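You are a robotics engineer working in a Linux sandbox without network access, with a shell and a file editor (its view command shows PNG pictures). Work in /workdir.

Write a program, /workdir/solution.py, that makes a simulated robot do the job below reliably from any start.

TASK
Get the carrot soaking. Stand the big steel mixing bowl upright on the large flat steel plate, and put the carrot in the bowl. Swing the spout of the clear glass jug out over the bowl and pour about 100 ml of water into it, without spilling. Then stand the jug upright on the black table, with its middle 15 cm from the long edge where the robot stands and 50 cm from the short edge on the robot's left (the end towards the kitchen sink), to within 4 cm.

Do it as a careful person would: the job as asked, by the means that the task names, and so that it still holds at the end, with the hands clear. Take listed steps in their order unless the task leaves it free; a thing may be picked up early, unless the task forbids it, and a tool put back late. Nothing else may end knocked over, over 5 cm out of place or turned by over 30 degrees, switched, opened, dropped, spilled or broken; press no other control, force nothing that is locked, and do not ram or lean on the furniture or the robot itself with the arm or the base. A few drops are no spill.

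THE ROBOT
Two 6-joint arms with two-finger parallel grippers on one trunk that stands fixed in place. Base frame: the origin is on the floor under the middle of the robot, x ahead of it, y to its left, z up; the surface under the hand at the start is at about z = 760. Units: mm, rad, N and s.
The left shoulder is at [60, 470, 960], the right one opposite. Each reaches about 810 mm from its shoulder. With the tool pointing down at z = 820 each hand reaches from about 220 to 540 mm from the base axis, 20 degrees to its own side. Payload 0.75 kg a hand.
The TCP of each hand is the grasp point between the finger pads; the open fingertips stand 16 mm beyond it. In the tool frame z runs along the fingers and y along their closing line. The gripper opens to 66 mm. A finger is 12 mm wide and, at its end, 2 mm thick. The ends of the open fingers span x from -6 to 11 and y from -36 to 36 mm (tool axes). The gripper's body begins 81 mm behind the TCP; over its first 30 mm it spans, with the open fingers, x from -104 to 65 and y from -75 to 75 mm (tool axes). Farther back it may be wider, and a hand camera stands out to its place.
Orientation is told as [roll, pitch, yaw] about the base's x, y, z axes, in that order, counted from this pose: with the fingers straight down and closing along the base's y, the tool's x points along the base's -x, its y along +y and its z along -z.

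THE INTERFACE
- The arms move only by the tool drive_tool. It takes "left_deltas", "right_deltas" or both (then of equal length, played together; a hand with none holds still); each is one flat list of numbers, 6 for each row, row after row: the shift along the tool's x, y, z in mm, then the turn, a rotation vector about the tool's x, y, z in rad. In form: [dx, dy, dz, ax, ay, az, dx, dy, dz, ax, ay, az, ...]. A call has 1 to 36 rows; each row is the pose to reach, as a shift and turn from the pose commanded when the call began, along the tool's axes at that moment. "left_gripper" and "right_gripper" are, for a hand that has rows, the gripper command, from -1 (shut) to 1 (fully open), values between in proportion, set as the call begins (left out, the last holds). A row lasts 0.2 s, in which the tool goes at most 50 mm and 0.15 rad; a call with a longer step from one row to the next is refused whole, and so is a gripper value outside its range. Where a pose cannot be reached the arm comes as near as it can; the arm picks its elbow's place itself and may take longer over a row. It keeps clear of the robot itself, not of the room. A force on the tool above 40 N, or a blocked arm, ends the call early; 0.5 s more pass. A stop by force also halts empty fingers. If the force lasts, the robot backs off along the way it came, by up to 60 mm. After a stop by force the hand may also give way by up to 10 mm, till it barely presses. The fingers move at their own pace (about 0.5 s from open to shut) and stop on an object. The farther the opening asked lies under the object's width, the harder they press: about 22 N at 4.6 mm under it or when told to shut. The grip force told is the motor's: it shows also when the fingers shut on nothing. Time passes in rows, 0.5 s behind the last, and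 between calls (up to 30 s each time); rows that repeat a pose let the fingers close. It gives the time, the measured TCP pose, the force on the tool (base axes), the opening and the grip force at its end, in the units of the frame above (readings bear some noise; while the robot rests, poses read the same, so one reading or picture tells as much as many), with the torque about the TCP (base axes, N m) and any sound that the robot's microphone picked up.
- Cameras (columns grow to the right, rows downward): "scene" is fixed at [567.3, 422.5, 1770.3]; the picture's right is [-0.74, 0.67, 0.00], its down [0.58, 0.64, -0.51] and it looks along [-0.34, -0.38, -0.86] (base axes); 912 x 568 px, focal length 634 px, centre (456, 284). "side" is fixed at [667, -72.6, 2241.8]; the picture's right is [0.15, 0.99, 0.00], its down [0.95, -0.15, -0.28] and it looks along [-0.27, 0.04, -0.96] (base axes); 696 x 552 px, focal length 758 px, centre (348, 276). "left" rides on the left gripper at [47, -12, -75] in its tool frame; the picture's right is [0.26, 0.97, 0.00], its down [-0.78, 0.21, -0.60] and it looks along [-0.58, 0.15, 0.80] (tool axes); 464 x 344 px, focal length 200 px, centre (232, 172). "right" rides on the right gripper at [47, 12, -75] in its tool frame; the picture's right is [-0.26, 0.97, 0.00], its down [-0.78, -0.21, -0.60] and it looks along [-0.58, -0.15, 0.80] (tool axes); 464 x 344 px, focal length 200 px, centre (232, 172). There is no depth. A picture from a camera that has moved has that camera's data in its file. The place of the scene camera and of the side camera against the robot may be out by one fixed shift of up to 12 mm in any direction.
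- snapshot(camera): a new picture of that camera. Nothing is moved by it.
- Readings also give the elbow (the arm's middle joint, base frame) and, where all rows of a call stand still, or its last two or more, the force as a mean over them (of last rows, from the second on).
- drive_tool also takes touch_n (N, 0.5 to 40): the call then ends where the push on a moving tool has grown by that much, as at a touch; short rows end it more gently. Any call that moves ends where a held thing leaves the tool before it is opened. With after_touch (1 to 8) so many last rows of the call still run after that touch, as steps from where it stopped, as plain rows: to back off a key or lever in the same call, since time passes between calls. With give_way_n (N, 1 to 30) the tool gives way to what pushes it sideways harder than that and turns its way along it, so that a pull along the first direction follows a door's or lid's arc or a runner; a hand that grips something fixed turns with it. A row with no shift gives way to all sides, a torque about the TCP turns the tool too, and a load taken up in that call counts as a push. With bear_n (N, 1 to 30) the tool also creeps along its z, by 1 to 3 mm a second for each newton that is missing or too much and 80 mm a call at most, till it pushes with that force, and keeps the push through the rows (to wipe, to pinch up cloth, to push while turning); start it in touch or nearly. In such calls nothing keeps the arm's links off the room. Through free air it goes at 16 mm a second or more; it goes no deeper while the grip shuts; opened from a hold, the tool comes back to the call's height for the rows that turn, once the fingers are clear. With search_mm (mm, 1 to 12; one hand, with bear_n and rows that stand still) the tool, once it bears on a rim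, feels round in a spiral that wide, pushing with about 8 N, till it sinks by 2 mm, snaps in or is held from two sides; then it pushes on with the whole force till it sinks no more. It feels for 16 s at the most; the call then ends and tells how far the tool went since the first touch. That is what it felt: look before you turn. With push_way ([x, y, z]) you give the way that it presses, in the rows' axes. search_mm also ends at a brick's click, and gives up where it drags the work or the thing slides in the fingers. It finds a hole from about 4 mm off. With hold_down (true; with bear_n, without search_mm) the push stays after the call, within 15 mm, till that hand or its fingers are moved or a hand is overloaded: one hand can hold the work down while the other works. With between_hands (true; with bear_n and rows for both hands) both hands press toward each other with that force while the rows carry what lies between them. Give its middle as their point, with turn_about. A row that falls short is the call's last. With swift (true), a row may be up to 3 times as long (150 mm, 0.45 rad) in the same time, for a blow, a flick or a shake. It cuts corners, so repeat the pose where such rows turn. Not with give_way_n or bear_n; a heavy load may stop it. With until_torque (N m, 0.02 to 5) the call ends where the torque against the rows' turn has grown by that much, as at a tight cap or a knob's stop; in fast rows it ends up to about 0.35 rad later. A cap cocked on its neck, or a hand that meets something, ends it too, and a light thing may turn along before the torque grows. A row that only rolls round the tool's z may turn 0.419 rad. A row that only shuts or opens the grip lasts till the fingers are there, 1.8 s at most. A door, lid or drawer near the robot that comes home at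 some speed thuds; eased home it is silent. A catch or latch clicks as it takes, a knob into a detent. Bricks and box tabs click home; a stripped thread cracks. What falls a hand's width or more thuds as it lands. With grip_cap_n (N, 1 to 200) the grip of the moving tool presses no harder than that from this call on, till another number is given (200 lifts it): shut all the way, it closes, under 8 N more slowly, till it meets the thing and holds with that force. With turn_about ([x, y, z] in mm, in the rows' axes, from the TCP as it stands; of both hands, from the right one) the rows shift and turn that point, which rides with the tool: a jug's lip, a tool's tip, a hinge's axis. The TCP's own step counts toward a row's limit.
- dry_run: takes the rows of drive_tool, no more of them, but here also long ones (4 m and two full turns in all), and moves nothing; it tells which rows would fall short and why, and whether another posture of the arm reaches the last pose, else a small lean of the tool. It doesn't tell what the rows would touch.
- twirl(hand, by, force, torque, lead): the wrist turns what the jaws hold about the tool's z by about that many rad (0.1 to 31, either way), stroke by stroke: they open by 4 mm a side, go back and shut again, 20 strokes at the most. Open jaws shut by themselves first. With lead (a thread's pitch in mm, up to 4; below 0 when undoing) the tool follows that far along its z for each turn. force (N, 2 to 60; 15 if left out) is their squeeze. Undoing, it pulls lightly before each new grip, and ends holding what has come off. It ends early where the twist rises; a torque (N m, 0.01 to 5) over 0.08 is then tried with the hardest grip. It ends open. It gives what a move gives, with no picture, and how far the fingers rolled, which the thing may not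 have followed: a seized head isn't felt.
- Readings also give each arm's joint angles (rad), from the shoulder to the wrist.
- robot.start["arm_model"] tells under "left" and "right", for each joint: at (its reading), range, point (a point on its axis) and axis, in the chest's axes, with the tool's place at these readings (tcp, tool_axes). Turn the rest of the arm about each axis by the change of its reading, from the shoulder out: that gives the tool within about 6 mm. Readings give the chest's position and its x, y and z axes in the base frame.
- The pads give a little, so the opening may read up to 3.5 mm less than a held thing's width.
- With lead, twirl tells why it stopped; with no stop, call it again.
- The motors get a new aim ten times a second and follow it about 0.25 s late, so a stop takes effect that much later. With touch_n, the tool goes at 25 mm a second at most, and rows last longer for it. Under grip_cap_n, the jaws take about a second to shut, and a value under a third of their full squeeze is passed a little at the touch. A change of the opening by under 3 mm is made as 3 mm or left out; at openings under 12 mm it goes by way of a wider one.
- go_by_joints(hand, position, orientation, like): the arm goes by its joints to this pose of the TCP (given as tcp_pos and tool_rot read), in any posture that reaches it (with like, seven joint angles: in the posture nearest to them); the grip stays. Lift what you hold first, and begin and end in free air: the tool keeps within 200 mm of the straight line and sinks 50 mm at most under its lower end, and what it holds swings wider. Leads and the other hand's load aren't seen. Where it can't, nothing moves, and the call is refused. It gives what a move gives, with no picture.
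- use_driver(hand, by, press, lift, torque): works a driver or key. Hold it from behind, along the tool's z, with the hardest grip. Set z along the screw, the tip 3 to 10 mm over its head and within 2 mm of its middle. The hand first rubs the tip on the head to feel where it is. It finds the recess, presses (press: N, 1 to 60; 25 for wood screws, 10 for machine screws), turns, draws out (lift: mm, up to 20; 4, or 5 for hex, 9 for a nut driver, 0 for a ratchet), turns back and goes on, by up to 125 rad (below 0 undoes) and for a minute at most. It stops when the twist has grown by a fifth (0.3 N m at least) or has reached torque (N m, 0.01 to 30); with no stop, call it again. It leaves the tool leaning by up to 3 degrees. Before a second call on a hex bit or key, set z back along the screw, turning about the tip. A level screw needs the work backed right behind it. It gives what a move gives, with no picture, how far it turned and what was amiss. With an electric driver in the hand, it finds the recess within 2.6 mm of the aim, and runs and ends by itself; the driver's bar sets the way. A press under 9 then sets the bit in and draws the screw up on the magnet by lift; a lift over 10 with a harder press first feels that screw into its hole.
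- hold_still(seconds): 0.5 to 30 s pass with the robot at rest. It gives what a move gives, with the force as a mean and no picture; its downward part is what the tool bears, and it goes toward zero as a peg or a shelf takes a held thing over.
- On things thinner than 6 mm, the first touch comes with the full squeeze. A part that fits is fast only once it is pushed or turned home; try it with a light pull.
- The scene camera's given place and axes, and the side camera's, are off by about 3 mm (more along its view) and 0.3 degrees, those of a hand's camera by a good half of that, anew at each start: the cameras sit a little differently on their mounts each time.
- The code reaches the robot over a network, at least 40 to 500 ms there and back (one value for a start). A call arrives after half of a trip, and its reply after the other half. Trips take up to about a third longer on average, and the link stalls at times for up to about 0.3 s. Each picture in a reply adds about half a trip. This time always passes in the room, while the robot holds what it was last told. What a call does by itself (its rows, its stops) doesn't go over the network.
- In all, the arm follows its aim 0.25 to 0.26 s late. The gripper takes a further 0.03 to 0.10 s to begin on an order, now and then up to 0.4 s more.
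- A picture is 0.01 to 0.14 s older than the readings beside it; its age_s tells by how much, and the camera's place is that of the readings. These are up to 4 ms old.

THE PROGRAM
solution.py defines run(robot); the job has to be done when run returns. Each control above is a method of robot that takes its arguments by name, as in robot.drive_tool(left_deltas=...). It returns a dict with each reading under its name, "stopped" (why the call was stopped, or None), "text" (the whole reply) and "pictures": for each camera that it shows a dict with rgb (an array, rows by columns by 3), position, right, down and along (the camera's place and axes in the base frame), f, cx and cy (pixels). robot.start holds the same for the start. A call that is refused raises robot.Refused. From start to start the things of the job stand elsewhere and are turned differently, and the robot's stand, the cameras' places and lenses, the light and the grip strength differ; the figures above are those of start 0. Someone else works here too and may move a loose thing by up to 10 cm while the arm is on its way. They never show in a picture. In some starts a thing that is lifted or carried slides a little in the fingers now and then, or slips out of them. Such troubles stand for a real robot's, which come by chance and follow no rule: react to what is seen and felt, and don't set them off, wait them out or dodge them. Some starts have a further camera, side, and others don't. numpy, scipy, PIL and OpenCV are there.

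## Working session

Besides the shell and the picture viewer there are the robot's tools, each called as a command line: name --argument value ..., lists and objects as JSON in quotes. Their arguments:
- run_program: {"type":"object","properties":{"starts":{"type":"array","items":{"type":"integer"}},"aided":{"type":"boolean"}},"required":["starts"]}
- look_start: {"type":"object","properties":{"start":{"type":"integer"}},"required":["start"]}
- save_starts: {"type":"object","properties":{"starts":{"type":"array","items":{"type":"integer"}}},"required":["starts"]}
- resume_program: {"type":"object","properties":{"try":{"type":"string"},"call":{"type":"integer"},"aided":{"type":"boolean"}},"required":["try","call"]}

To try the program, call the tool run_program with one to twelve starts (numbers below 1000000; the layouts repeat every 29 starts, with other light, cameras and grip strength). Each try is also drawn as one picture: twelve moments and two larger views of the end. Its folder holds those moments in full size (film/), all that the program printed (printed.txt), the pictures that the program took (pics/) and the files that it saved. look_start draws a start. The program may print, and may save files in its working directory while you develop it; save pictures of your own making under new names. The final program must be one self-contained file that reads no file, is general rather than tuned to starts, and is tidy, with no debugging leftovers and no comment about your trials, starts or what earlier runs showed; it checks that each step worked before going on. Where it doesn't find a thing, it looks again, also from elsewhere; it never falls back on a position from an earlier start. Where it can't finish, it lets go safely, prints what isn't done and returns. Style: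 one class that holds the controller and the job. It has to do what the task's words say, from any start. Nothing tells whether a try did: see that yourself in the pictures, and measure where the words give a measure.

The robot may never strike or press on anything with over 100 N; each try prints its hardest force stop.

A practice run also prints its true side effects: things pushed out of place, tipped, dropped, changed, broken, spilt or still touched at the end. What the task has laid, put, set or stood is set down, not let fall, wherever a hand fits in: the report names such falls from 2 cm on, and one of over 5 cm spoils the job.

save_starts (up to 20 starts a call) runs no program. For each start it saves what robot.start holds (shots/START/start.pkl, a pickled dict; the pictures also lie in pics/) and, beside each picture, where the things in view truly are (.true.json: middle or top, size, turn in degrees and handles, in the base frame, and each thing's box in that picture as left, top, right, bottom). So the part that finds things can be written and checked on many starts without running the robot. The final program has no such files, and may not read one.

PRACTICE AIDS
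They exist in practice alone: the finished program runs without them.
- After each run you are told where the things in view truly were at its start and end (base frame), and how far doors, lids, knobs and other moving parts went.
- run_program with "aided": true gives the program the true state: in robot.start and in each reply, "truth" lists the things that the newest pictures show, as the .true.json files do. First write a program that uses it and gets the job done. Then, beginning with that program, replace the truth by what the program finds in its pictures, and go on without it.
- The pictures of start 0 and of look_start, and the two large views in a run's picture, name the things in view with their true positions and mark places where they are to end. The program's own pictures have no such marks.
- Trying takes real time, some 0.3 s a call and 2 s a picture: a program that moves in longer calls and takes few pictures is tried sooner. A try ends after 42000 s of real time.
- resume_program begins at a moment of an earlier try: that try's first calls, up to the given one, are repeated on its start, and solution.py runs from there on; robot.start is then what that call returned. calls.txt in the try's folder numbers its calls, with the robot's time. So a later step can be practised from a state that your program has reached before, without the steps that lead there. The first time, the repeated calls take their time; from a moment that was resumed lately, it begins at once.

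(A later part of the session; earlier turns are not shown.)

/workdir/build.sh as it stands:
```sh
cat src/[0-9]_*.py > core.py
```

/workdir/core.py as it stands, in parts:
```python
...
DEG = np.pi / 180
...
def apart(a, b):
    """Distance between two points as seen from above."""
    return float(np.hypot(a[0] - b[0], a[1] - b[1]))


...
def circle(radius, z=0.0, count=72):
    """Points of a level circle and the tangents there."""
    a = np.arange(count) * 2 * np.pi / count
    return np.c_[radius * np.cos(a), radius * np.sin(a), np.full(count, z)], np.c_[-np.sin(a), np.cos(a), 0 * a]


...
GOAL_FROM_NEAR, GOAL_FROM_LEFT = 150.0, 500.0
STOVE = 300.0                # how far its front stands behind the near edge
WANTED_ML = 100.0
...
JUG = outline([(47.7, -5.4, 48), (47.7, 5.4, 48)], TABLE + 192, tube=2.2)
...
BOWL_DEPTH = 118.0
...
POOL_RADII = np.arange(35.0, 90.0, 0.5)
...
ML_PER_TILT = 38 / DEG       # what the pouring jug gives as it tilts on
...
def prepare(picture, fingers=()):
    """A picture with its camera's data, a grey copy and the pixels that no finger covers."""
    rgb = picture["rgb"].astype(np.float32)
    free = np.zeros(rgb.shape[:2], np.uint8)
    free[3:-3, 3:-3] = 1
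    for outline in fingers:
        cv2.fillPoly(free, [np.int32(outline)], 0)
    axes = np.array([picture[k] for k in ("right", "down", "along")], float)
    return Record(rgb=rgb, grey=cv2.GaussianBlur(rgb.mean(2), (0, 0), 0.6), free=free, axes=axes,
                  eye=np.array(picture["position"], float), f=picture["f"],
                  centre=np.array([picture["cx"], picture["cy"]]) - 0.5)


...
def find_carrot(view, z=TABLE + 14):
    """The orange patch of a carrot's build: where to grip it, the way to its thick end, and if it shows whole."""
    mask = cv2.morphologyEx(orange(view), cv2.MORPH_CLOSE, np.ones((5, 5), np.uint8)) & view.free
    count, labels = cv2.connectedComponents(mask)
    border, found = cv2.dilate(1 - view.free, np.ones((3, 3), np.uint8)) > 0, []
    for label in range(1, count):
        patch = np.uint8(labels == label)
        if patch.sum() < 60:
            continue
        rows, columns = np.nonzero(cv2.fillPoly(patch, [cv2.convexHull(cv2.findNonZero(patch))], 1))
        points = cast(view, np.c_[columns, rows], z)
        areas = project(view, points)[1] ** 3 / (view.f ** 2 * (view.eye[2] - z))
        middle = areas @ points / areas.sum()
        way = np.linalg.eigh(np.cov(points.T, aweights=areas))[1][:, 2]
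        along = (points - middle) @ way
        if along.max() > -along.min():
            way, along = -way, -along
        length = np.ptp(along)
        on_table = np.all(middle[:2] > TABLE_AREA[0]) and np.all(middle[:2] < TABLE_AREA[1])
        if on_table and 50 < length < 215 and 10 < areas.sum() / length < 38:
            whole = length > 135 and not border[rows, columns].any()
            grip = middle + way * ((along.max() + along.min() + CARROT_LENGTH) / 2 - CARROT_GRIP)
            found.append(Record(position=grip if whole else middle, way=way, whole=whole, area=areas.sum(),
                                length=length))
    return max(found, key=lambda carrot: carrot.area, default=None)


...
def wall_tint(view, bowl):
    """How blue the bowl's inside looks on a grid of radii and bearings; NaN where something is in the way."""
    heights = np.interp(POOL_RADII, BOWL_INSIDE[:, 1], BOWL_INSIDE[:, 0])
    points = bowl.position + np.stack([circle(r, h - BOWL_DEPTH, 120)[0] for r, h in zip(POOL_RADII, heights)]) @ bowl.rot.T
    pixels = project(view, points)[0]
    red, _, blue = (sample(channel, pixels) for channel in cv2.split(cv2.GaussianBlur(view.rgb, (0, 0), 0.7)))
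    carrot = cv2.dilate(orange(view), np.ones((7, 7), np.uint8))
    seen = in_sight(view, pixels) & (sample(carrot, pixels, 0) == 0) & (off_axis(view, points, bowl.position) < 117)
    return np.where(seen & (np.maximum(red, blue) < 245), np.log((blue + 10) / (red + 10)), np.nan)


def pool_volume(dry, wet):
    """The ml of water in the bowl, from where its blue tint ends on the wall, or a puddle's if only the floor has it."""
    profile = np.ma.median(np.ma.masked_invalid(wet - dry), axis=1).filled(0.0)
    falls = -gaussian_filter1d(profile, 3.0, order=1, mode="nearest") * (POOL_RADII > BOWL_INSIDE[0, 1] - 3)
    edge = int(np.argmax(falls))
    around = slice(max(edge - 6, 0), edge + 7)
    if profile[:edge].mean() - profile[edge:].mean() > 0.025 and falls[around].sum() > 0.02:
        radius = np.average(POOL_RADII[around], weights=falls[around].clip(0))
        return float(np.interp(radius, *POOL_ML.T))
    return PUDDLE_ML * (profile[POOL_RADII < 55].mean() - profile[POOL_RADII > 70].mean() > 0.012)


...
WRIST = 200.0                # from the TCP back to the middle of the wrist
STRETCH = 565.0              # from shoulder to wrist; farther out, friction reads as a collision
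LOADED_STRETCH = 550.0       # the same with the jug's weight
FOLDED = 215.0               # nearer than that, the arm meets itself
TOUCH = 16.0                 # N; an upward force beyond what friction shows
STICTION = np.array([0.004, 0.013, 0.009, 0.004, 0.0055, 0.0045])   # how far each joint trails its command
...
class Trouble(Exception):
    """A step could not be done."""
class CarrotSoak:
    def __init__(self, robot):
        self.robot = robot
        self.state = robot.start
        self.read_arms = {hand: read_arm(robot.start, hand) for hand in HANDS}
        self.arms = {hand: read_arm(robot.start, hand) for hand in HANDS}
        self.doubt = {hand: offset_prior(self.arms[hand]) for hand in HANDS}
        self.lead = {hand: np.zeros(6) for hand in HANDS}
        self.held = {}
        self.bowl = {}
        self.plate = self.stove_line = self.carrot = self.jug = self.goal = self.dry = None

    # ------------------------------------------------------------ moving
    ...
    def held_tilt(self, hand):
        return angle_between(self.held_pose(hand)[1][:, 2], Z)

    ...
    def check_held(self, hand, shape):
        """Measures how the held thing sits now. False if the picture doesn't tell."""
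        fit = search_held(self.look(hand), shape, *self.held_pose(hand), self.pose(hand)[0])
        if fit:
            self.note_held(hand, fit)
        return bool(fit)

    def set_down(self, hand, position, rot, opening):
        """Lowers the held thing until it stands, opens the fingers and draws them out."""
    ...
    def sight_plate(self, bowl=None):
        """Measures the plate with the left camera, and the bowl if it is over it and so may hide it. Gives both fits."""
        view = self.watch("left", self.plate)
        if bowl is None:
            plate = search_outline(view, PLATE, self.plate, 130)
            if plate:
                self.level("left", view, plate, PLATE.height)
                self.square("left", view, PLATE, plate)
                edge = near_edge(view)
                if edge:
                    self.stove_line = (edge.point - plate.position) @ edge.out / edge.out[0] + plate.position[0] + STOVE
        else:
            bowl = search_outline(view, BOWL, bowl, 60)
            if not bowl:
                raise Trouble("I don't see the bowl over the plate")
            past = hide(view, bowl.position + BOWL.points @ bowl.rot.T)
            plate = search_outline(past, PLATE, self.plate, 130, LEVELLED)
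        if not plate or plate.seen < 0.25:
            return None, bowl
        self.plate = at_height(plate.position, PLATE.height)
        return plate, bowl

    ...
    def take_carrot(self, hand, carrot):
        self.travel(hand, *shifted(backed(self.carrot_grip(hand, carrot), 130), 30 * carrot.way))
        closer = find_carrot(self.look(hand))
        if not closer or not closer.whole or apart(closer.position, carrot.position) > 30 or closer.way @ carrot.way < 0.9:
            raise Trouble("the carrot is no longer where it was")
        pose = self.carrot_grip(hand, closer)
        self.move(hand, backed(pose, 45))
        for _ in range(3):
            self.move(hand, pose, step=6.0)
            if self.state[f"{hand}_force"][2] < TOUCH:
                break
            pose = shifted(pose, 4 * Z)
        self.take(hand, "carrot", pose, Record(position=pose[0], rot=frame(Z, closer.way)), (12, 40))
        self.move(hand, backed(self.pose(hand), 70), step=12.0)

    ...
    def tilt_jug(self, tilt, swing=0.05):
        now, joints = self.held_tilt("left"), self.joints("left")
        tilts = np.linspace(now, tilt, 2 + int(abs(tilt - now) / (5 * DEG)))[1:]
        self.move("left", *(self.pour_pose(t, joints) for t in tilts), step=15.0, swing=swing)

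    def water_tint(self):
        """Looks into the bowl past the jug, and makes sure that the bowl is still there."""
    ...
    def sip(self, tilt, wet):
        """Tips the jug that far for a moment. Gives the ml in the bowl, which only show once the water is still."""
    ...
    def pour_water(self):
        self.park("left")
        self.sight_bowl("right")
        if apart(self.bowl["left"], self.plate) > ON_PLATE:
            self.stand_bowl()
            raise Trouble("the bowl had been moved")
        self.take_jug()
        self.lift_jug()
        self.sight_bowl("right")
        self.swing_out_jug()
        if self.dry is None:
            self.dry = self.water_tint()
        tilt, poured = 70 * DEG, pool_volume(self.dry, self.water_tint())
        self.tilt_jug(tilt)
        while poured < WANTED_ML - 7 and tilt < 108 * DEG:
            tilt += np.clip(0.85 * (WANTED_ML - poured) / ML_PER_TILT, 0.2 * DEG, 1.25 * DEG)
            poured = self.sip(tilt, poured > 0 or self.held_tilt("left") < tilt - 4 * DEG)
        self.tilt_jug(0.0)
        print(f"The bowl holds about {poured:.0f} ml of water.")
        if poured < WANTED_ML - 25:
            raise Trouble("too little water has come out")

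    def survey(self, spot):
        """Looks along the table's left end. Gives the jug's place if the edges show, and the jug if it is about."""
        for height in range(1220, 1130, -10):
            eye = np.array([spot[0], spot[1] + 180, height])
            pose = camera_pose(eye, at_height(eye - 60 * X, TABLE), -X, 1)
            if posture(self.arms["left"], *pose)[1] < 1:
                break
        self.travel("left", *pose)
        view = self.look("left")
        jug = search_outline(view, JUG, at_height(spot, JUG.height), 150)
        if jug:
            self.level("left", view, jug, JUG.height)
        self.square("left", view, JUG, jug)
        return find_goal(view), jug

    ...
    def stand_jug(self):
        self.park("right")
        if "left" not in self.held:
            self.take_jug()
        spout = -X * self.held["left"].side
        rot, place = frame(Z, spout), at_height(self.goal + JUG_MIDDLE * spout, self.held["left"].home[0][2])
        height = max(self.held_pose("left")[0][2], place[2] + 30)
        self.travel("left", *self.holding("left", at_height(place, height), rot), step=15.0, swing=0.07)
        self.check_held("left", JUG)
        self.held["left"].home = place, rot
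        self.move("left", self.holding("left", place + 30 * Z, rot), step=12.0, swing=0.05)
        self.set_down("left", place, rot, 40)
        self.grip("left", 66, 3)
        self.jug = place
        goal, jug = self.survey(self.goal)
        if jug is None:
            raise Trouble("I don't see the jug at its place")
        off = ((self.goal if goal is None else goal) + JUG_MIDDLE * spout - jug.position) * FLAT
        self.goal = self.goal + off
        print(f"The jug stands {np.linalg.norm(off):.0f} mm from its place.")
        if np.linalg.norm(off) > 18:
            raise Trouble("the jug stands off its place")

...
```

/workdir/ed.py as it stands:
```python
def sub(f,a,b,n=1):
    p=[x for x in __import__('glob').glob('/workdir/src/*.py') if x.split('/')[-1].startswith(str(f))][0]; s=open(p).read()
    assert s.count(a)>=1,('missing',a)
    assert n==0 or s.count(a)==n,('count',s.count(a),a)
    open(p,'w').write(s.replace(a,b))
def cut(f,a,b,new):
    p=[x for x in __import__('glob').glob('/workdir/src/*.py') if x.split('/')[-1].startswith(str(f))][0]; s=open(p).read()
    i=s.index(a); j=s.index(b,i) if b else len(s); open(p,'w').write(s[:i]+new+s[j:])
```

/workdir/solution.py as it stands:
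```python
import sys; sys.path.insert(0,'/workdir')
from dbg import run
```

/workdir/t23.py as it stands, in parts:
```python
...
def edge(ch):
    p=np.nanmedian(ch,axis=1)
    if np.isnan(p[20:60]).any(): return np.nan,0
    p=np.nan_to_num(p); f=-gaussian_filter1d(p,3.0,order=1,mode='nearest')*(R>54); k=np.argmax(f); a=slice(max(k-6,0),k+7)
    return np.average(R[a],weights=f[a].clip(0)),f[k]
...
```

View /workdir/v/m.png

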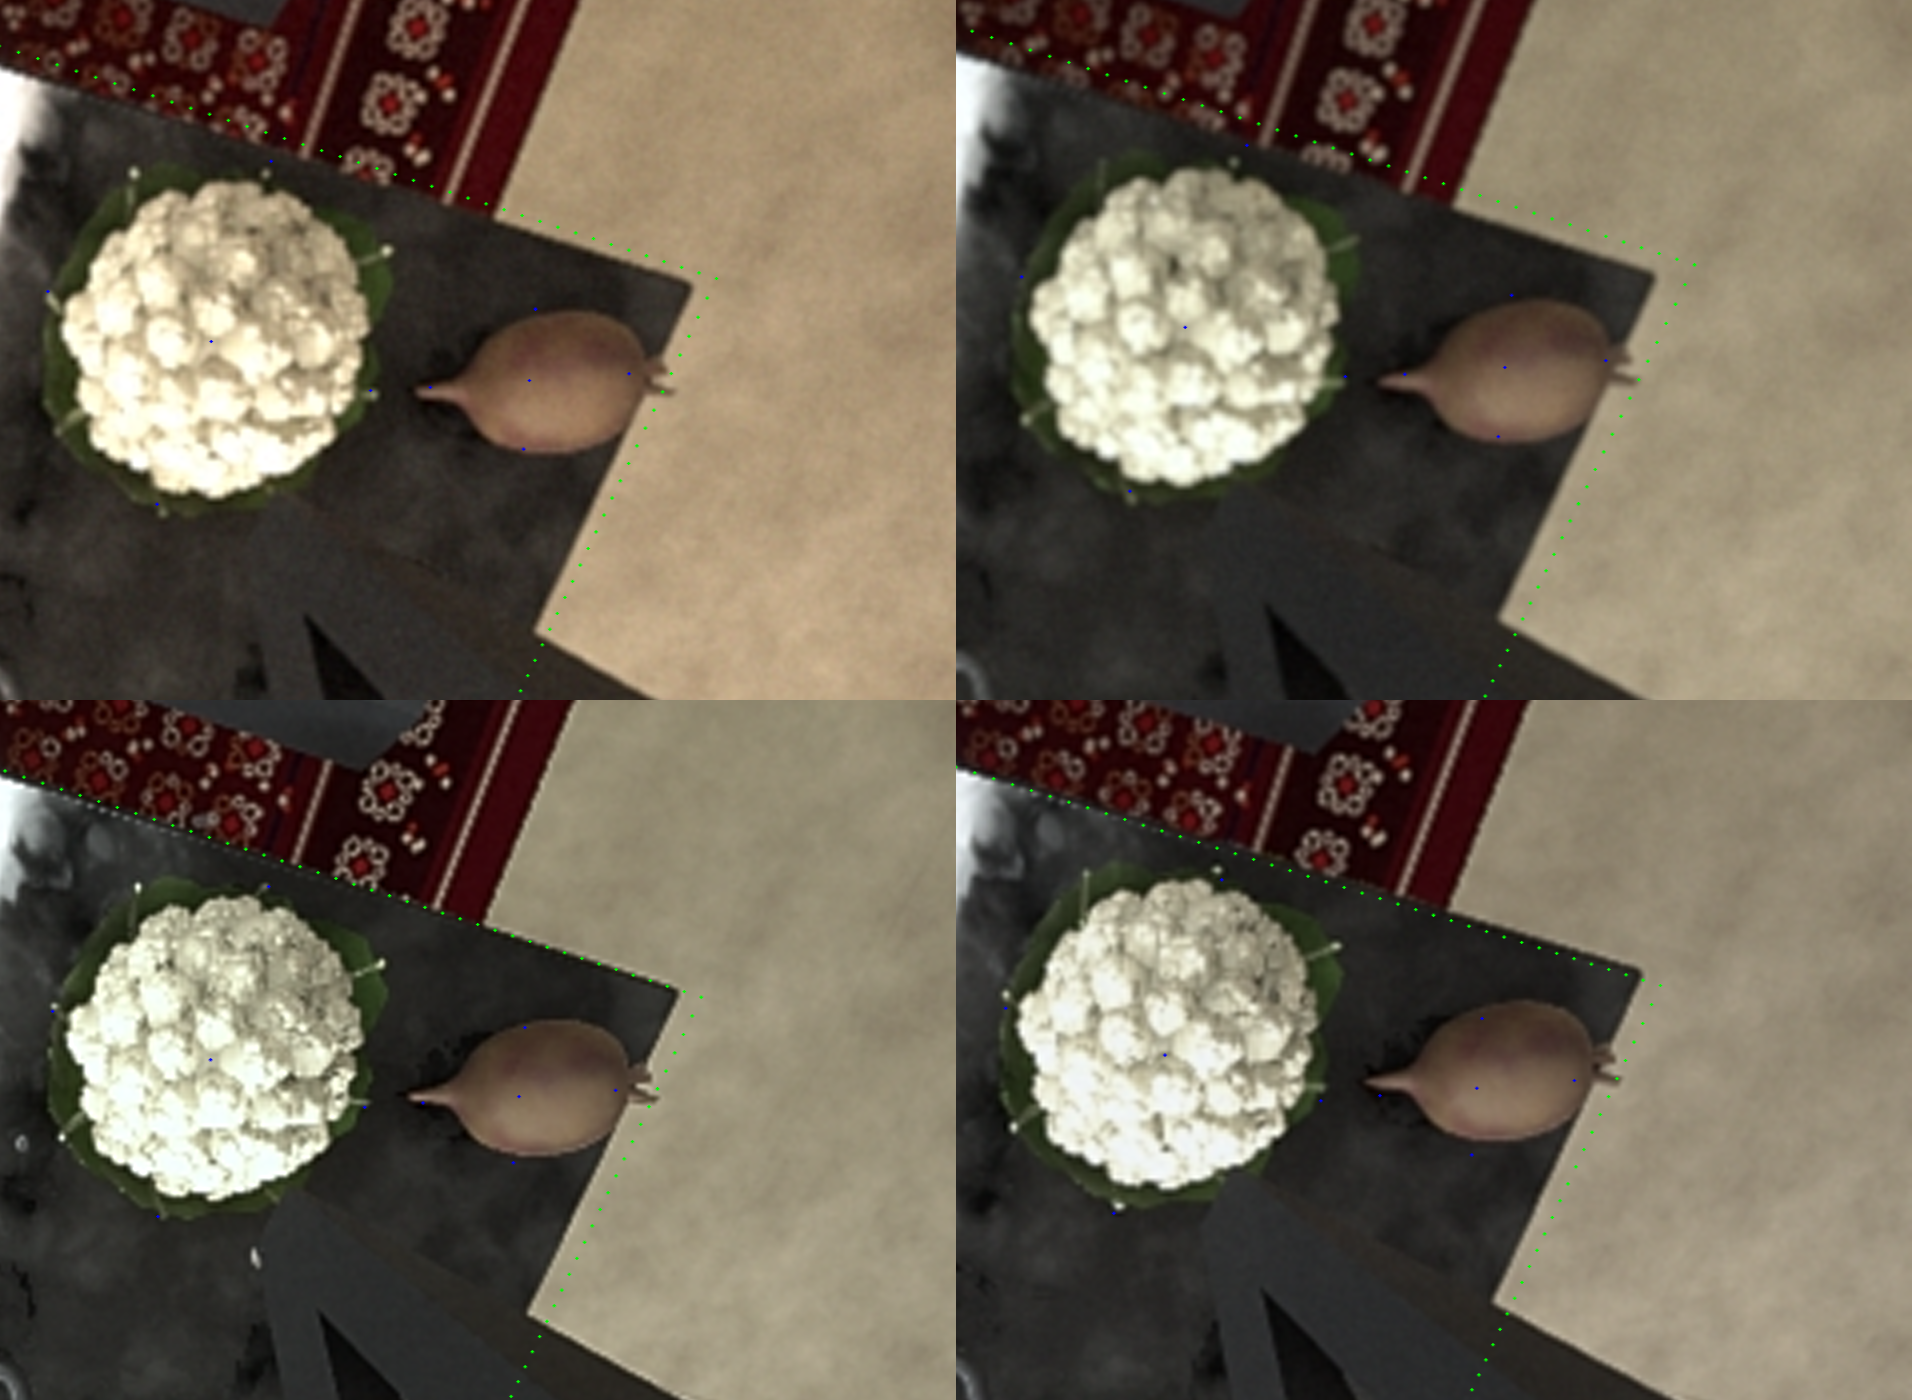

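run_program --starts '[49,48,47,54,39,43]' --aided true

```text
start 49: the program ran to its end; ended at 312 s after 145 calls; force stops 0; side effects: none; picture: runs/034_start49/film.png
truly, at the start (base frame, mm): steel mixing bowl middle [348.0, -209.0, 822.0], turned 174.0 degrees; large steel plate middle [413.0, 84.0, 772.0], turned -2.0 degrees; carrot middle [293.0, -449.0, 776.0], turned -41.0 degrees; glass jug middle [386.0, 285.0, 873.0], turned -180.0 degrees; black glass table top [350.0, -100.0, 760.0], turned 90.0 degrees; small burner knob middle [510.0, 163.0, 843.0], turned to 0.0 degrees (shut 0.0, open 160.0); big burner knob middle [510.0, -197.0, 843.0], turned to 0.0 degrees (shut 0.0, open 160.0); banana leaf middle [659.0, -197.0, 950.0], its own corners [[721.0, -299.0, 954.0], [702.0, -86.0, 955.0], [598.0, -95.0, 959.0], [616.0, -308.0, 958.0]], 100% lying open; white plate middle [685.0, -197.0, 944.0], turned 90.0 degrees
truly, at the end (base frame, mm): steel mixing bowl middle [381.0, 82.0, 826.0], turned 176.0 degrees; large steel plate middle [414.0, 87.0, 772.0], turned -2.0 degrees; carrot middle [394.0, 96.0, 808.0], turned -120.0 degrees; glass jug middle [383.0, 351.0, 873.0], turned 175.0 degrees; black glass table top [350.0, -100.0, 760.0], turned 90.0 degrees; idli pot lid middle [578.0, 470.0, 909.0], turned 90.0 degrees; cauliflower middle [330.0, 615.0, 826.0], turned 90.0 degrees; idli pot middle [578.0, 470.0, 821.0], turned 118.0 degrees; batter tub middle [555.0, -475.0, 813.0], turned 90.0 degrees; beetroot middle [300.0, 780.0, 793.0], turned 110.0 degrees
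truly, parts that move: small burner knob turns from 0 (shut) to 160 (open) degrees: 0 at the start, 0 to 0 on the way, 0 at the end; big burner knob turns from 0 (shut) to 160 (open) degrees: 0 at the start, 0 to 0 on the way, 0 at the end
The bowl holds about 105 ml of water.
The jug stands 4 mm from its place.
Done.

start 48: the program ran to its end; ended at 264 s after 148 calls; force stops 0; side effects: none; picture: runs/034_start48/film.png
truly, at the start (base frame, mm): steel mixing bowl middle [317.0, -272.0, 822.0], turned 2.0 degrees; large steel plate middle [374.0, 25.0, 772.0], turned 94.0 degrees; carrot middle [366.0, -491.0, 776.0], turned 134.0 degrees; glass jug middle [386.0, 235.0, 873.0], turned -180.0 degrees; black glass table top [350.0, -150.0, 760.0], turned 90.0 degrees; small burner knob middle [510.0, 113.0, 843.0], turned to 0.0 degrees (shut 0.0, open 160.0); big burner knob middle [510.0, -247.0, 843.0], turned to 0.0 degrees (shut 0.0, open 160.0); banana leaf middle [659.0, -247.0, 950.0], its own corners [[721.0, -349.0, 954.0], [702.0, -136.0, 955.0], [598.0, -145.0, 959.0], [616.0, -358.0, 958.0]], 100% lying open; white plate middle [685.0, -247.0, 944.0], turned 90.0 degrees
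truly, at the end (base frame, mm): steel mixing bowl middle [372.0, 28.0, 826.0], turned -16.0 degrees; large steel plate middle [375.0, 27.0, 772.0], turned 94.0 degrees; carrot middle [370.0, 50.0, 805.0], turned -118.0 degrees; glass jug middle [375.0, 307.0, 873.0], turned -166.0 degrees; black glass table top [350.0, -150.0, 760.0], turned 90.0 degrees; idli pot lid middle [578.0, 420.0, 909.0], turned 90.0 degrees; cauliflower middle [330.0, 565.0, 826.0], turned 90.0 degrees; idli pot middle [578.0, 420.0, 821.0], turned 118.0 degrees; batter tub middle [555.0, -525.0, 813.0], turned 90.0 degrees; beetroot middle [300.0, 730.0, 793.0], turned 110.0 degrees; big burner knob middle [510.0, -247.0, 843.0], turned to 0.0 degrees (shut 0.0, open 160.0)
truly, parts that move: small burner knob turns from 0 (shut) to 160 (open) degrees: 0 at the start, 0 to 0 on the way, 0 at the end; big burner knob turns from 0 (shut) to 160 (open) degrees: 0 at the start, 0 to 0 on the way, 0 at the end
The bowl holds about 101 ml of water.
The jug stands 9 mm from its place.
Done.

start 47: the program ran to its end; ended at 263 s after 145 calls; force stops 0; side effects: none; picture: runs/034_start47/film.png
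truly, at the start (base frame, mm): steel mixing bowl middle [362.0, -259.0, 822.0], turned -88.0 degrees; large steel plate middle [393.0, 24.0, 772.0], turned 174.0 degrees; carrot middle [304.0, -465.0, 776.0], turned 161.0 degrees; glass jug middle [386.0, 235.0, 873.0], turned -180.0 degrees; black glass table top [350.0, -150.0, 760.0], turned 90.0 degrees; big burner knob middle [510.0, -247.0, 843.0], turned to 0.0 degrees (shut 0.0, open 160.0); small burner knob middle [510.0, 113.0, 843.0], turned to 0.0 degrees (shut 0.0, open 160.0); banana leaf middle [659.0, -247.0, 950.0], its own corners [[721.0, -349.0, 954.0], [702.0, -136.0, 955.0], [598.0, -145.0, 959.0], [616.0, -358.0, 958.0]], 100% lying open; white plate middle [685.0, -247.0, 944.0], turned 90.0 degrees; steel spoon middle [734.0, -322.0, 953.0], turned 92.0 degrees; beetroot idli middle [714.0, -76.0, 910.0]
truly, at the end (base frame, mm): steel mixing bowl middle [379.0, 24.0, 826.0], turned -89.0 degrees; large steel plate middle [396.0, 26.0, 772.0], turned 174.0 degrees; carrot middle [380.0, 44.0, 808.0], turned -122.0 degrees; glass jug middle [373.0, 312.0, 873.0], turned -160.0 degrees; black glass table top [350.0, -150.0, 760.0], turned 90.0 degrees; idli pot lid middle [578.0, 420.0, 909.0], turned 90.0 degrees; cauliflower middle [330.0, 565.0, 826.0], turned 90.0 degrees; idli pot middle [578.0, 420.0, 821.0], turned 118.0 degrees; batter tub middle [555.0, -525.0, 813.0], turned 90.0 degrees; big burner knob middle [510.0, -247.0, 843.0], turned to 0.0 degrees (shut 0.0, open 160.0); beetroot middle [300.0, 730.0, 793.0], turned 110.0 degrees
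truly, parts that move: big burner knob turns from 0 (shut) to 160 (open) degrees: 0 at the start, 0 to 0 on the way, 0 at the end; small burner knob turns from 0 (shut) to 160 (open) degrees: 0 at the start, 0 to 0 on the way, 0 at the end
The bowl holds about 99 ml of water.
The jug stands 9 mm from its place.
Done.

start 54: the program ran to its end; ended at 337 s after 153 calls; force stops 0; side effects: none; picture: runs/034_start54/film.png
truly, at the start (base frame, mm): steel mixing bowl middle [330.0, -173.0, 822.0], turned 78.0 degrees; large steel plate middle [370.0, 120.0, 772.0], turned 90.0 degrees; carrot middle [390.0, -432.0, 776.0], turned 171.0 degrees; glass jug middle [307.0, 384.0, 873.0], turned -83.0 degrees; black glass table top [350.0, -50.0, 760.0], turned 90.0 degrees; big burner knob middle [510.0, -147.0, 843.0], turned to 0.0 degrees (shut 0.0, open 160.0); small burner knob middle [510.0, 213.0, 843.0], turned to 0.0 degrees (shut 0.0, open 160.0); banana leaf middle [659.0, -147.0, 950.0], its own corners [[721.0, -249.0, 954.0], [702.0, -36.0, 955.0], [598.0, -45.0, 959.0], [616.0, -258.0, 958.0]], 100% lying open; white plate middle [685.0, -147.0, 944.0], turned 90.0 degrees
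truly, at the end (base frame, mm): steel mixing bowl middle [360.0, 109.0, 826.0], turned 73.0 degrees; large steel plate middle [370.0, 120.0, 772.0], turned 90.0 degrees; carrot middle [363.0, 128.0, 809.0], turned -118.0 degrees; glass jug middle [358.0, 404.0, 873.0], turned 3.0 degrees; black glass table top [350.0, -50.0, 760.0], turned 90.0 degrees; cauliflower middle [330.0, 665.0, 826.0], turned 90.0 degrees; idli pot lid middle [578.0, 520.0, 909.0], turned 90.0 degrees; idli pot middle [578.0, 520.0, 821.0], turned 118.0 degrees; beetroot middle [300.0, 830.0, 793.0], turned 110.0 degrees; batter tub middle [555.0, -425.0, 813.0], turned 90.0 degrees; glass pan lid middle [670.0, 772.0, 854.0], turned 95.0 degrees; green pan middle [589.0, 781.0, 797.0], turned 174.0 degrees; idli dish middle [545.0, -575.0, 778.0], turned 90.0 degrees; canister lid middle [560.0, -700.0, 832.0], turned 90.0 degrees
truly, parts that move: big burner knob turns from 0 (shut) to 160 (open) degrees: 0 at the start, 0 to 0 on the way, 0 at the end; small burner knob turns from 0 (shut) to 160 (open) degrees: 0 at the start, 0 to 0 on the way, 0 at the end; mixer knob turns from 0 (shut) to 60 (open) degrees: 0 at the start, 0 to 0 on the way, 0 at the end; mixer drive coupling turns from 0 (shut) to 360 (open) degrees: 0 at the start, 0 to 0 on the way, 0 at the end
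The bowl holds about 93 ml of water.
The jug stands 9 mm from its place.
Done.

start 39: the program ran to its end; ended at 358 s after 176 calls; force stops 0; side effects: none; picture: runs/034_start39/film.png
truly, at the start (base frame, mm): steel mixing bowl middle [360.0, -200.0, 822.0], turned 90.0 degrees; large steel plate middle [370.0, 70.0, 772.0], turned 90.0 degrees; carrot middle [365.0, -512.0, 776.0], turned -48.0 degrees; glass jug middle [386.0, 285.0, 873.0], turned -180.0 degrees; black glass table top [350.0, -100.0, 760.0], turned 90.0 degrees; big burner knob middle [510.0, -197.0, 843.0], turned to 0.0 degrees (shut 0.0, open 160.0); small burner knob middle [510.0, 163.0, 843.0], turned to 0.0 degrees (shut 0.0, open 160.0); banana leaf middle [659.0, -197.0, 950.0], its own corners [[721.0, -299.0, 954.0], [702.0, -86.0, 955.0], [598.0, -95.0, 959.0], [616.0, -308.0, 958.0]], 100% lying open; white plate middle [685.0, -197.0, 944.0], turned 90.0 degrees
truly, at the end (base frame, mm): steel mixing bowl middle [366.0, 69.0, 826.0], turned 92.0 degrees; large steel plate middle [371.0, 71.0, 772.0], turned 90.0 degrees; carrot middle [365.0, 90.0, 806.0], turned -119.0 degrees; glass jug middle [375.0, 359.0, 873.0], turned 173.0 degrees; black glass table top [350.0, -100.0, 760.0], turned 90.0 degrees; cauliflower middle [330.0, 615.0, 826.0], turned 90.0 degrees; idli pot lid middle [578.0, 470.0, 909.0], turned 90.0 degrees; idli pot middle [578.0, 470.0, 821.0], turned 118.0 degrees; beetroot middle [300.0, 780.0, 793.0], turned 110.0 degrees; batter tub middle [555.0, -475.0, 813.0], turned 90.0 degrees; glass pan lid middle [670.0, 722.0, 854.0], turned 95.0 degrees; green pan middle [589.0, 731.0, 797.0], turned 174.0 degrees
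truly, parts that move: big burner knob turns from 0 (shut) to 160 (open) degrees: 0 at the start, 0 to 0 on the way, 0 at the end; small burner knob turns from 0 (shut) to 160 (open) degrees: 0 at the start, 0 to 0 on the way, 0 at the end; mixer knob turns from 0 (shut) to 60 (open) degrees: 0 at the start, 0 to 0 on the way, 0 at the end
The bowl holds about 99 ml of water.
The jug stands 20 mm from its place.
Trying to stand the jug at its place: the jug stands off its place.
The jug stands 4 mm from its place.
Done.

start 43: the program ran to its end; ended at 256 s after 134 calls; force stops 0; side effects: none; picture: runs/034_start43/film.png
truly, at the start (base frame, mm): steel mixing bowl middle [360.0, -233.0, 822.0], turned 4.0 degrees; large steel plate middle [370.0, 70.0, 772.0], turned 90.0 degrees; carrot middle [311.0, -478.0, 776.0], turned 126.0 degrees; glass jug middle [386.0, 285.0, 873.0], turned -180.0 degrees; black glass table top [350.0, -100.0, 760.0], turned 90.0 degrees; big burner knob middle [510.0, -197.0, 843.0], turned to 0.0 degrees (shut 0.0, open 160.0); banana leaf middle [659.0, -197.0, 950.0], its own corners [[721.0, -299.0, 954.0], [702.0, -86.0, 955.0], [598.0, -95.0, 959.0], [616.0, -308.0, 958.0]], 100% lying open; white plate middle [685.0, -197.0, 944.0], turned 90.0 degrees; small burner knob middle [510.0, 163.0, 843.0], turned to 0.0 degrees (shut 0.0, open 160.0); batter tub middle [555.0, -475.0, 813.0], turned 90.0 degrees; steel spoon middle [734.0, -271.0, 953.0], turned 92.0 degrees
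truly, at the end (base frame, mm): steel mixing bowl middle [369.0, 70.0, 826.0], turned 0.0 degrees; large steel plate middle [369.0, 74.0, 772.0], turned 90.0 degrees; carrot middle [370.0, 91.0, 805.0], turned -119.0 degrees; glass jug middle [384.0, 355.0, 873.0], turned 180.0 degrees; black glass table top [350.0, -100.0, 760.0], turned 90.0 degrees; idli pot lid middle [578.0, 470.0, 909.0], turned 90.0 degrees; cauliflower middle [330.0, 615.0, 826.0], turned 90.0 degrees; idli pot middle [578.0, 470.0, 821.0], turned 118.0 degrees; batter tub middle [555.0, -475.0, 813.0], turned 90.0 degrees; beetroot middle [300.0, 780.0, 793.0], turned 110.0 degrees; glass pan lid middle [670.0, 722.0, 854.0], turned 95.0 degrees; green pan middle [589.0, 731.0, 797.0], turned 174.0 degrees
truly, parts that move: big burner knob turns from 0 (shut) to 160 (open) degrees: 0 at the start, 0 to 0 on the way, 0 at the end; small burner knob turns from 0 (shut) to 160 (open) degrees: 0 at the start, 0 to 0 on the way, 0 at the end
The bowl holds about 99 ml of water.
The jug stands 6 mm from its place.
Done.
```

```bash
cd /workdir; for s in 39 47 48; do grep -v '^tilt' runs/034_start$s/dbg.txt | cut -c1-200 | grep -A30 'locate jug'; echo; done; grep '^tilt' runs/034_start47/dbg.txt | cut -c1-100
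```

```text
[61 132s] locate jug [352.2 292.2 956.3] 0.96/0.93 jug [386, 285, 873] y-180 t0 z760
[71 161s] take jug left err [ 0.4 -0.3 -2.1] w 3.8 F 26.7 [351.6 296.2 956.7] -180 jug [382, 284, 873] y-173 t0 z760
[72 161s] held True [  4.1  45.8 -10. ] [ -0.2   2.2 -57.3] tilt 1.9 [349.4 292.5 958. ] jug [382, 284, 873] y-173 t0 z760
[74 164s] held True [  3.8  45.3 -10.9] [ -0.2   2.5 -57.2] tilt 3.5 [348.7 292.6 976.9] jug [378, 286, 891] y-173 t2 z774
[76 168s] sight_bowl right [364.1  69.7 885. ] 0.85/0.81 bowl [366, 69, 826] y92 t0 z764 carrot [365, 91, 806] y-119 t40 z760
[79 178s] held True [ 3.3 43.9 -4.1] [ -2.    4.6 -57.1] tilt 30.1 [ 396.9  183.1 1133. ] jug [413, 109, 1073] y116 t30 z922
[81 182s] held True [ 2.3 43.7 -7.1] [ -8.8  -2.  -56.6] tilt 45.5 [ 441.    86.9 1081.5] jug [452, -2, 1044] y113 t46 z890
The bowl holds about 99 ml of water.
[137 294s] held True [ 1.6 46.9 -1.5] [-11.1   3.8 -56.1] tilt 8.6 [ 339.   367.  1142.7] jug [377, 343, 1068] y176 t10 z939
[146 312s] survey [363.9 365.6 760. ] [370. 370. 760.] [354.3 346.3 955.6] 0.92/1.00 jug [382, 343, 873] y175 t0 z760
The jug stands 20 mm from its place.
Trying to stand the jug at its place: the jug stands off its place.
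[153 322s] locate jug [349.4 354.1 953.3] 0.93/1.00 jug [382, 343, 873] y175 t0 z760
[161 337s] take jug left err [ 3.  -0.7  1.2] w 3.8 F 26.4 [349.2 356.2 954.9] 175 jug [382, 341, 873] y179 t0 z760
[162 337s] held True [ 4.8 45.8 -7.2] [  0.1   2.8 -57.2] tilt 1.0 [348.8 351.8 956.4] jug [382, 341, 873] y179 t0 z760
[164 340s] held True [ 4.8 45.6 -7.7] [  0.7   3.6 -57.2] tilt 1.9 [347.1 352.6 977.2] jug [378, 343, 893] y179 t2 z777
[166 342s] held True [ 4.8 46.4 -7. ] [  1.2   3.5 -57.2] tilt 0.7 [340.2 378.7 985.9] jug [374, 364, 904] y172 t1 z790
[176 358s] survey [364.5 365.4 760. ] [370. 370. 760.] [348.1 363.6 955.2] 0.90/1.00 jug [375, 359, 873] y173 t0 z760
The jug stands 4 mm from its place.
Done.

[63 118s] locate jug [361.  235.2 953.2] 0.81/1.00 jug [386, 235, 873] y-180 t0 z760
[70 132s] take jug left err [ 1.9 -1.2 -1. ] w 6.1 F 32.9 [360.2 240.1 953.7] 179 jug [386, 235, 873] y-178 t0 z760
[71 132s] held True [-0.2 45.4 -9.3] [ -0.8   3.2 -57.2] tilt 0.6 [362.  239.3 954.6] jug [386, 235, 873] y-178 t0 z760
[73 134s] held True [ 0.6 45.5 -9.8] [ -1.1   3.7 -57.2] tilt 2.0 [360.8 239.3 975.5] jug [383, 236, 893] y-177 t2 z776
[75 138s] sight_bowl right [375.   29.9 885.4] 0.87/0.84 bowl [379, 24, 826] y-89 t0 z764 carrot [380, 44, 808] y-122 t27 z764
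[78 146s] held True [ -0.2  41.5 -14.4] [ -0.9  -3.6 -57.2] tilt 21.4 [ 365.3  150.5 1144.7] jug [375, 101, 1072] y132 t20 z929
[80 150s] held True [  1.4  41.2 -10.5] [  0.4  -1.9 -57.3] tilt 55.1 [ 430.5    2.2 1075.7] jug [444, -77, 1039] y148 t54 z886
The bowl holds about 99 ml of water.
[136 246s] held True [-1.7 44.6 -4.2] [ -0.6   5.  -57.1] tilt 7.9 [ 348.7  314.9 1143.5] jug [381, 309, 1064] y-165 t7 z938
[145 263s] survey [368.6 305.7 760. ] [370. 320. 760.] [346.8 306.2 953.2] 0.98/1.00 jug [373, 312, 873] y-160 t0 z760
The jug stands 9 mm from its place.
Done.

[59 111s] locate jug [358.8 237.3 954.5] 0.83/1.00 jug [386, 235, 873] y-180 t0 z760
[67 124s] take jug left err [ 1.3 -0.1  1.2] w 3.1 F 32.5 [357.8 239.8 956. ] -180 jug [384, 234, 873] y-174 t0 z759
[68 124s] held True [ 4.5 44.4 -7.8] [ -0.5   3.3 -57.2] tilt 0.8 [357.3 235.3 958. ] jug [384, 234, 873] y-174 t0 z759
[70 126s] held True [ 4.5 44.9 -7.2] [ -0.3   3.2 -57.2] tilt 2.4 [356.3 236.5 974.8] jug [381, 236, 890] y-174 t2 z773
[72 130s] sight_bowl right [370.   32.8 885.1] 0.91/0.83 bowl [372, 28, 826] y-16 t0 z764 carrot [370, 50, 805] y-118 t47 z760
[75 138s] held True [ 1.5 42.6 -1.7] [ -3.4   5.  -57. ] tilt 30.5 [ 375.7  146.5 1132.2] jug [383, 83, 1069] y125 t30 z916
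[77 142s] held True [ 1.  41.9 -4.6] [ -4.8  -2.1 -57.1] tilt 46.4 [ 421.6   34.5 1086.4] jug [432, -45, 1046] y126 t47 z890
The bowl holds about 101 ml of water.
[139 248s] held True [ 2.5 44.9  5.1] [ -5.2   6.2 -56.7] tilt 10.3 [ 346.1  312.7 1139. ] jug [383, 303, 1059] y-171 t10 z929
[148 264s] survey [368.2 309.7 760. ] [370. 320. 760.] [350.7 301.8 954.2] 0.95/1.00 jug [375, 307, 873] y-166 t0 z760
The jug stands 9 mm from its place.
Done.

tilt 62.0 poured 0 jug [441, -92, 1025] y147 t60 z875
tilt 71.3 poured 0 jug [434, -108, 1008] y154 t69 z867
tilt 72.2 poured 0 jug [431, -110, 1006] y155 t70 z865
tilt 73.9 poured 0 jug [429, -113, 1005] y156 t72 z867
tilt 74.7 poured 0 jug [427, -114, 1002] y157 t73 z865
tilt 76.5 poured 0 jug [423, -115, 1001] y159 t75 z866
tilt 77.2 poured 0 jug [422, -116, 998] y159 t75 z865
tilt 78.5 poured 0 jug [422, -117, 999] y161 t77 z867
tilt 80.3 poured 0 jug [419, -117, 998] y163 t78 z868
tilt 81.5 poured 0 jug [416, -117, 998] y164 t79 z870
tilt 82.3 poured 0 jug [415, -117, 995] y165 t80 z869
tilt 83.6 poured 0 jug [411, -116, 995] y167 t82 z871
tilt 84.9 poured 0 jug [410, -115, 993] y168 t83 z871
tilt 86.2 poured 69 jug [406, -115, 994] y170 t84 z874
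tilt 79.7 poured 47 jug [422, -121, 1003] y162 t78 z873
tilt 80.7 poured 99 jug [419, -121, 1000] y164 t79 z871
```

View /workdir/runs/034_start47/film.png

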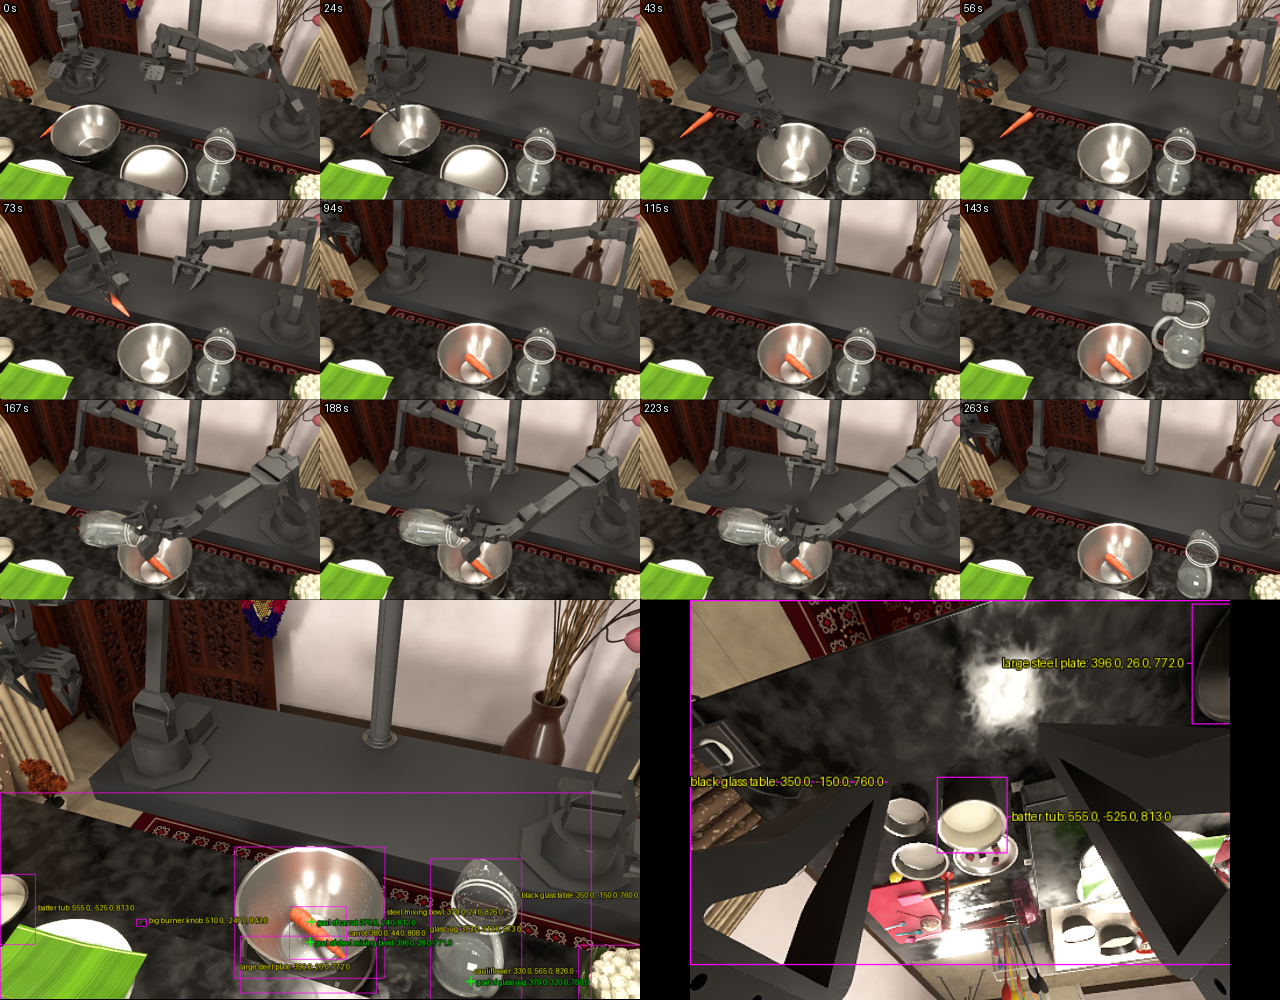

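```bash
cd /workdir; cat > e10.py <<'E'
from ed import *
cut('6','''        if self.dry is None:''','''    def survey''','''        if not self.poured:
            self.dry = self.water_tint()
        tilt, self.poured = 70 * DEG, pool_volume(self.dry, self.water_tint())
        self.tilt_jug(tilt)
        while self.poured < WANTED_ML - 7 and tilt < 108 * DEG:
            tilt += np.clip(0.85 * (WANTED_ML - self.poured) / ML_PER_TILT, 0.2 * DEG, 1.25 * DEG)
            self.poured = self.sip(tilt, self.poured > 0 or self.held_tilt("left") < tilt - 4 * DEG)
        self.tilt_jug(0.0)
        print(f"The bowl holds about {self.poured:.0f} ml of water.")
        if self.poured < WANTED_ML - 25:
            raise Trouble("too little water has come out")

''')
sub('5','''        self.bowl = {}
''','''        self.bowl = {}
        self.poured = 0.0
''')
sub('6','''step=12.0, swing=0.05)
        self.set_down("left", place, rot, 40)''','''step=12.0, swing=0.05)
        self.check_held("left", JUG)
        self.set_down("left", place, rot, 40)''')
sub('6','''if np.linalg.norm(off) > 18:''','''if np.linalg.norm(off) > 16:''')
sub('3','''    points = bowl.position + np.stack([circle(r, h - BOWL_DEPTH, 120)[0] for r, h in zip(POOL_RADII, heights)]) @ bowl.rot.T
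''','''    rings = np.stack([circle(r, h - BOWL_DEPTH, 120)[0] for r, h in zip(POOL_RADII, heights)])
    points = bowl.position + rings @ bowl.rot.T
''')
sub('3','''"""The ml of water in the bowl, from where its blue tint ends on the wall, or a puddle's if only the floor has it."""''','''"""The ml of water in the bowl, from where its blue tint ends on the wall; a puddle tints only the floor."""''')
sub('3','''whole=whole, area=areas.sum(),
                                length=length))''','''whole=whole, area=areas.sum()))''')
sub('3','''    for outline in fingers:
        cv2.fillPoly(free, [np.int32(outline)], 0)''','''    for finger in fingers:
        cv2.fillPoly(free, [np.int32(finger)], 0)''')
sub('6','''"""Measures the plate with the left camera, and the bowl if it is over it and so may hide it. Gives both fits."""''','''"""Measures the plate with the left camera, and the bowl if that is over it. Gives both fits."""''')
sub('6','''                    self.stove_line = (edge.point - plate.position) @ edge.out / edge.out[0] + plate.position[0] + STOVE
''','''                    edge_x = plate.position[0] + (edge.point - plate.position) @ edge.out / edge.out[0]
                    self.stove_line = edge_x + STOVE
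''')
sub('6','''        if not closer or not closer.whole or apart(closer.position, carrot.position) > 30 or closer.way @ carrot.way < 0.9:
''','''        if not (closer and closer.whole and apart(closer.position, carrot.position) < 30
                and closer.way @ carrot.way > 0.9):
''')
sub('2','''STOVE = 300.0                # how far its front stands behind the near edge''','''STOVE = 300.0                # how far the stove's front stands behind the near edge''')
sub('4','''STRETCH = 565.0              # from shoulder to wrist; farther out, friction reads as a collision
LOADED_STRETCH = 550.0       # the same with the jug's weight
FOLDED = 215.0               # nearer than that, the arm meets itself
''','''STRETCH = 565.0              # from shoulder to wrist; farther out, friction reads as a collision
LOADED_STRETCH = 550.0       # the same with the jug in the hand
FOLDED = 215.0               # with the wrist any nearer, the arm meets itself
''')
E
python e10.py; sh build.sh; python -c "import core"; awk 'length>120{print FILENAME": "FNR": "length}' core.py; python - <<'E'
import ast,re
s=open('core.py').read(); t=ast.parse(s)
names=[n.name for n in ast.walk(t) if isinstance(n,ast.FunctionDef)]+[x.id for n in t.body if isinstance(n,ast.Assign) for tg in n.targets for x in ast.walk(tg) if isinstance(x,ast.Name)]
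print([n for n in names if len(re.findall(r'\b'+n+r'\b',s))<2])
E
cp core.py solution.py; cp -r src src_bak5
```

```text
core.py: 841: 123
core.py: 1069: 121
['__init__']
```

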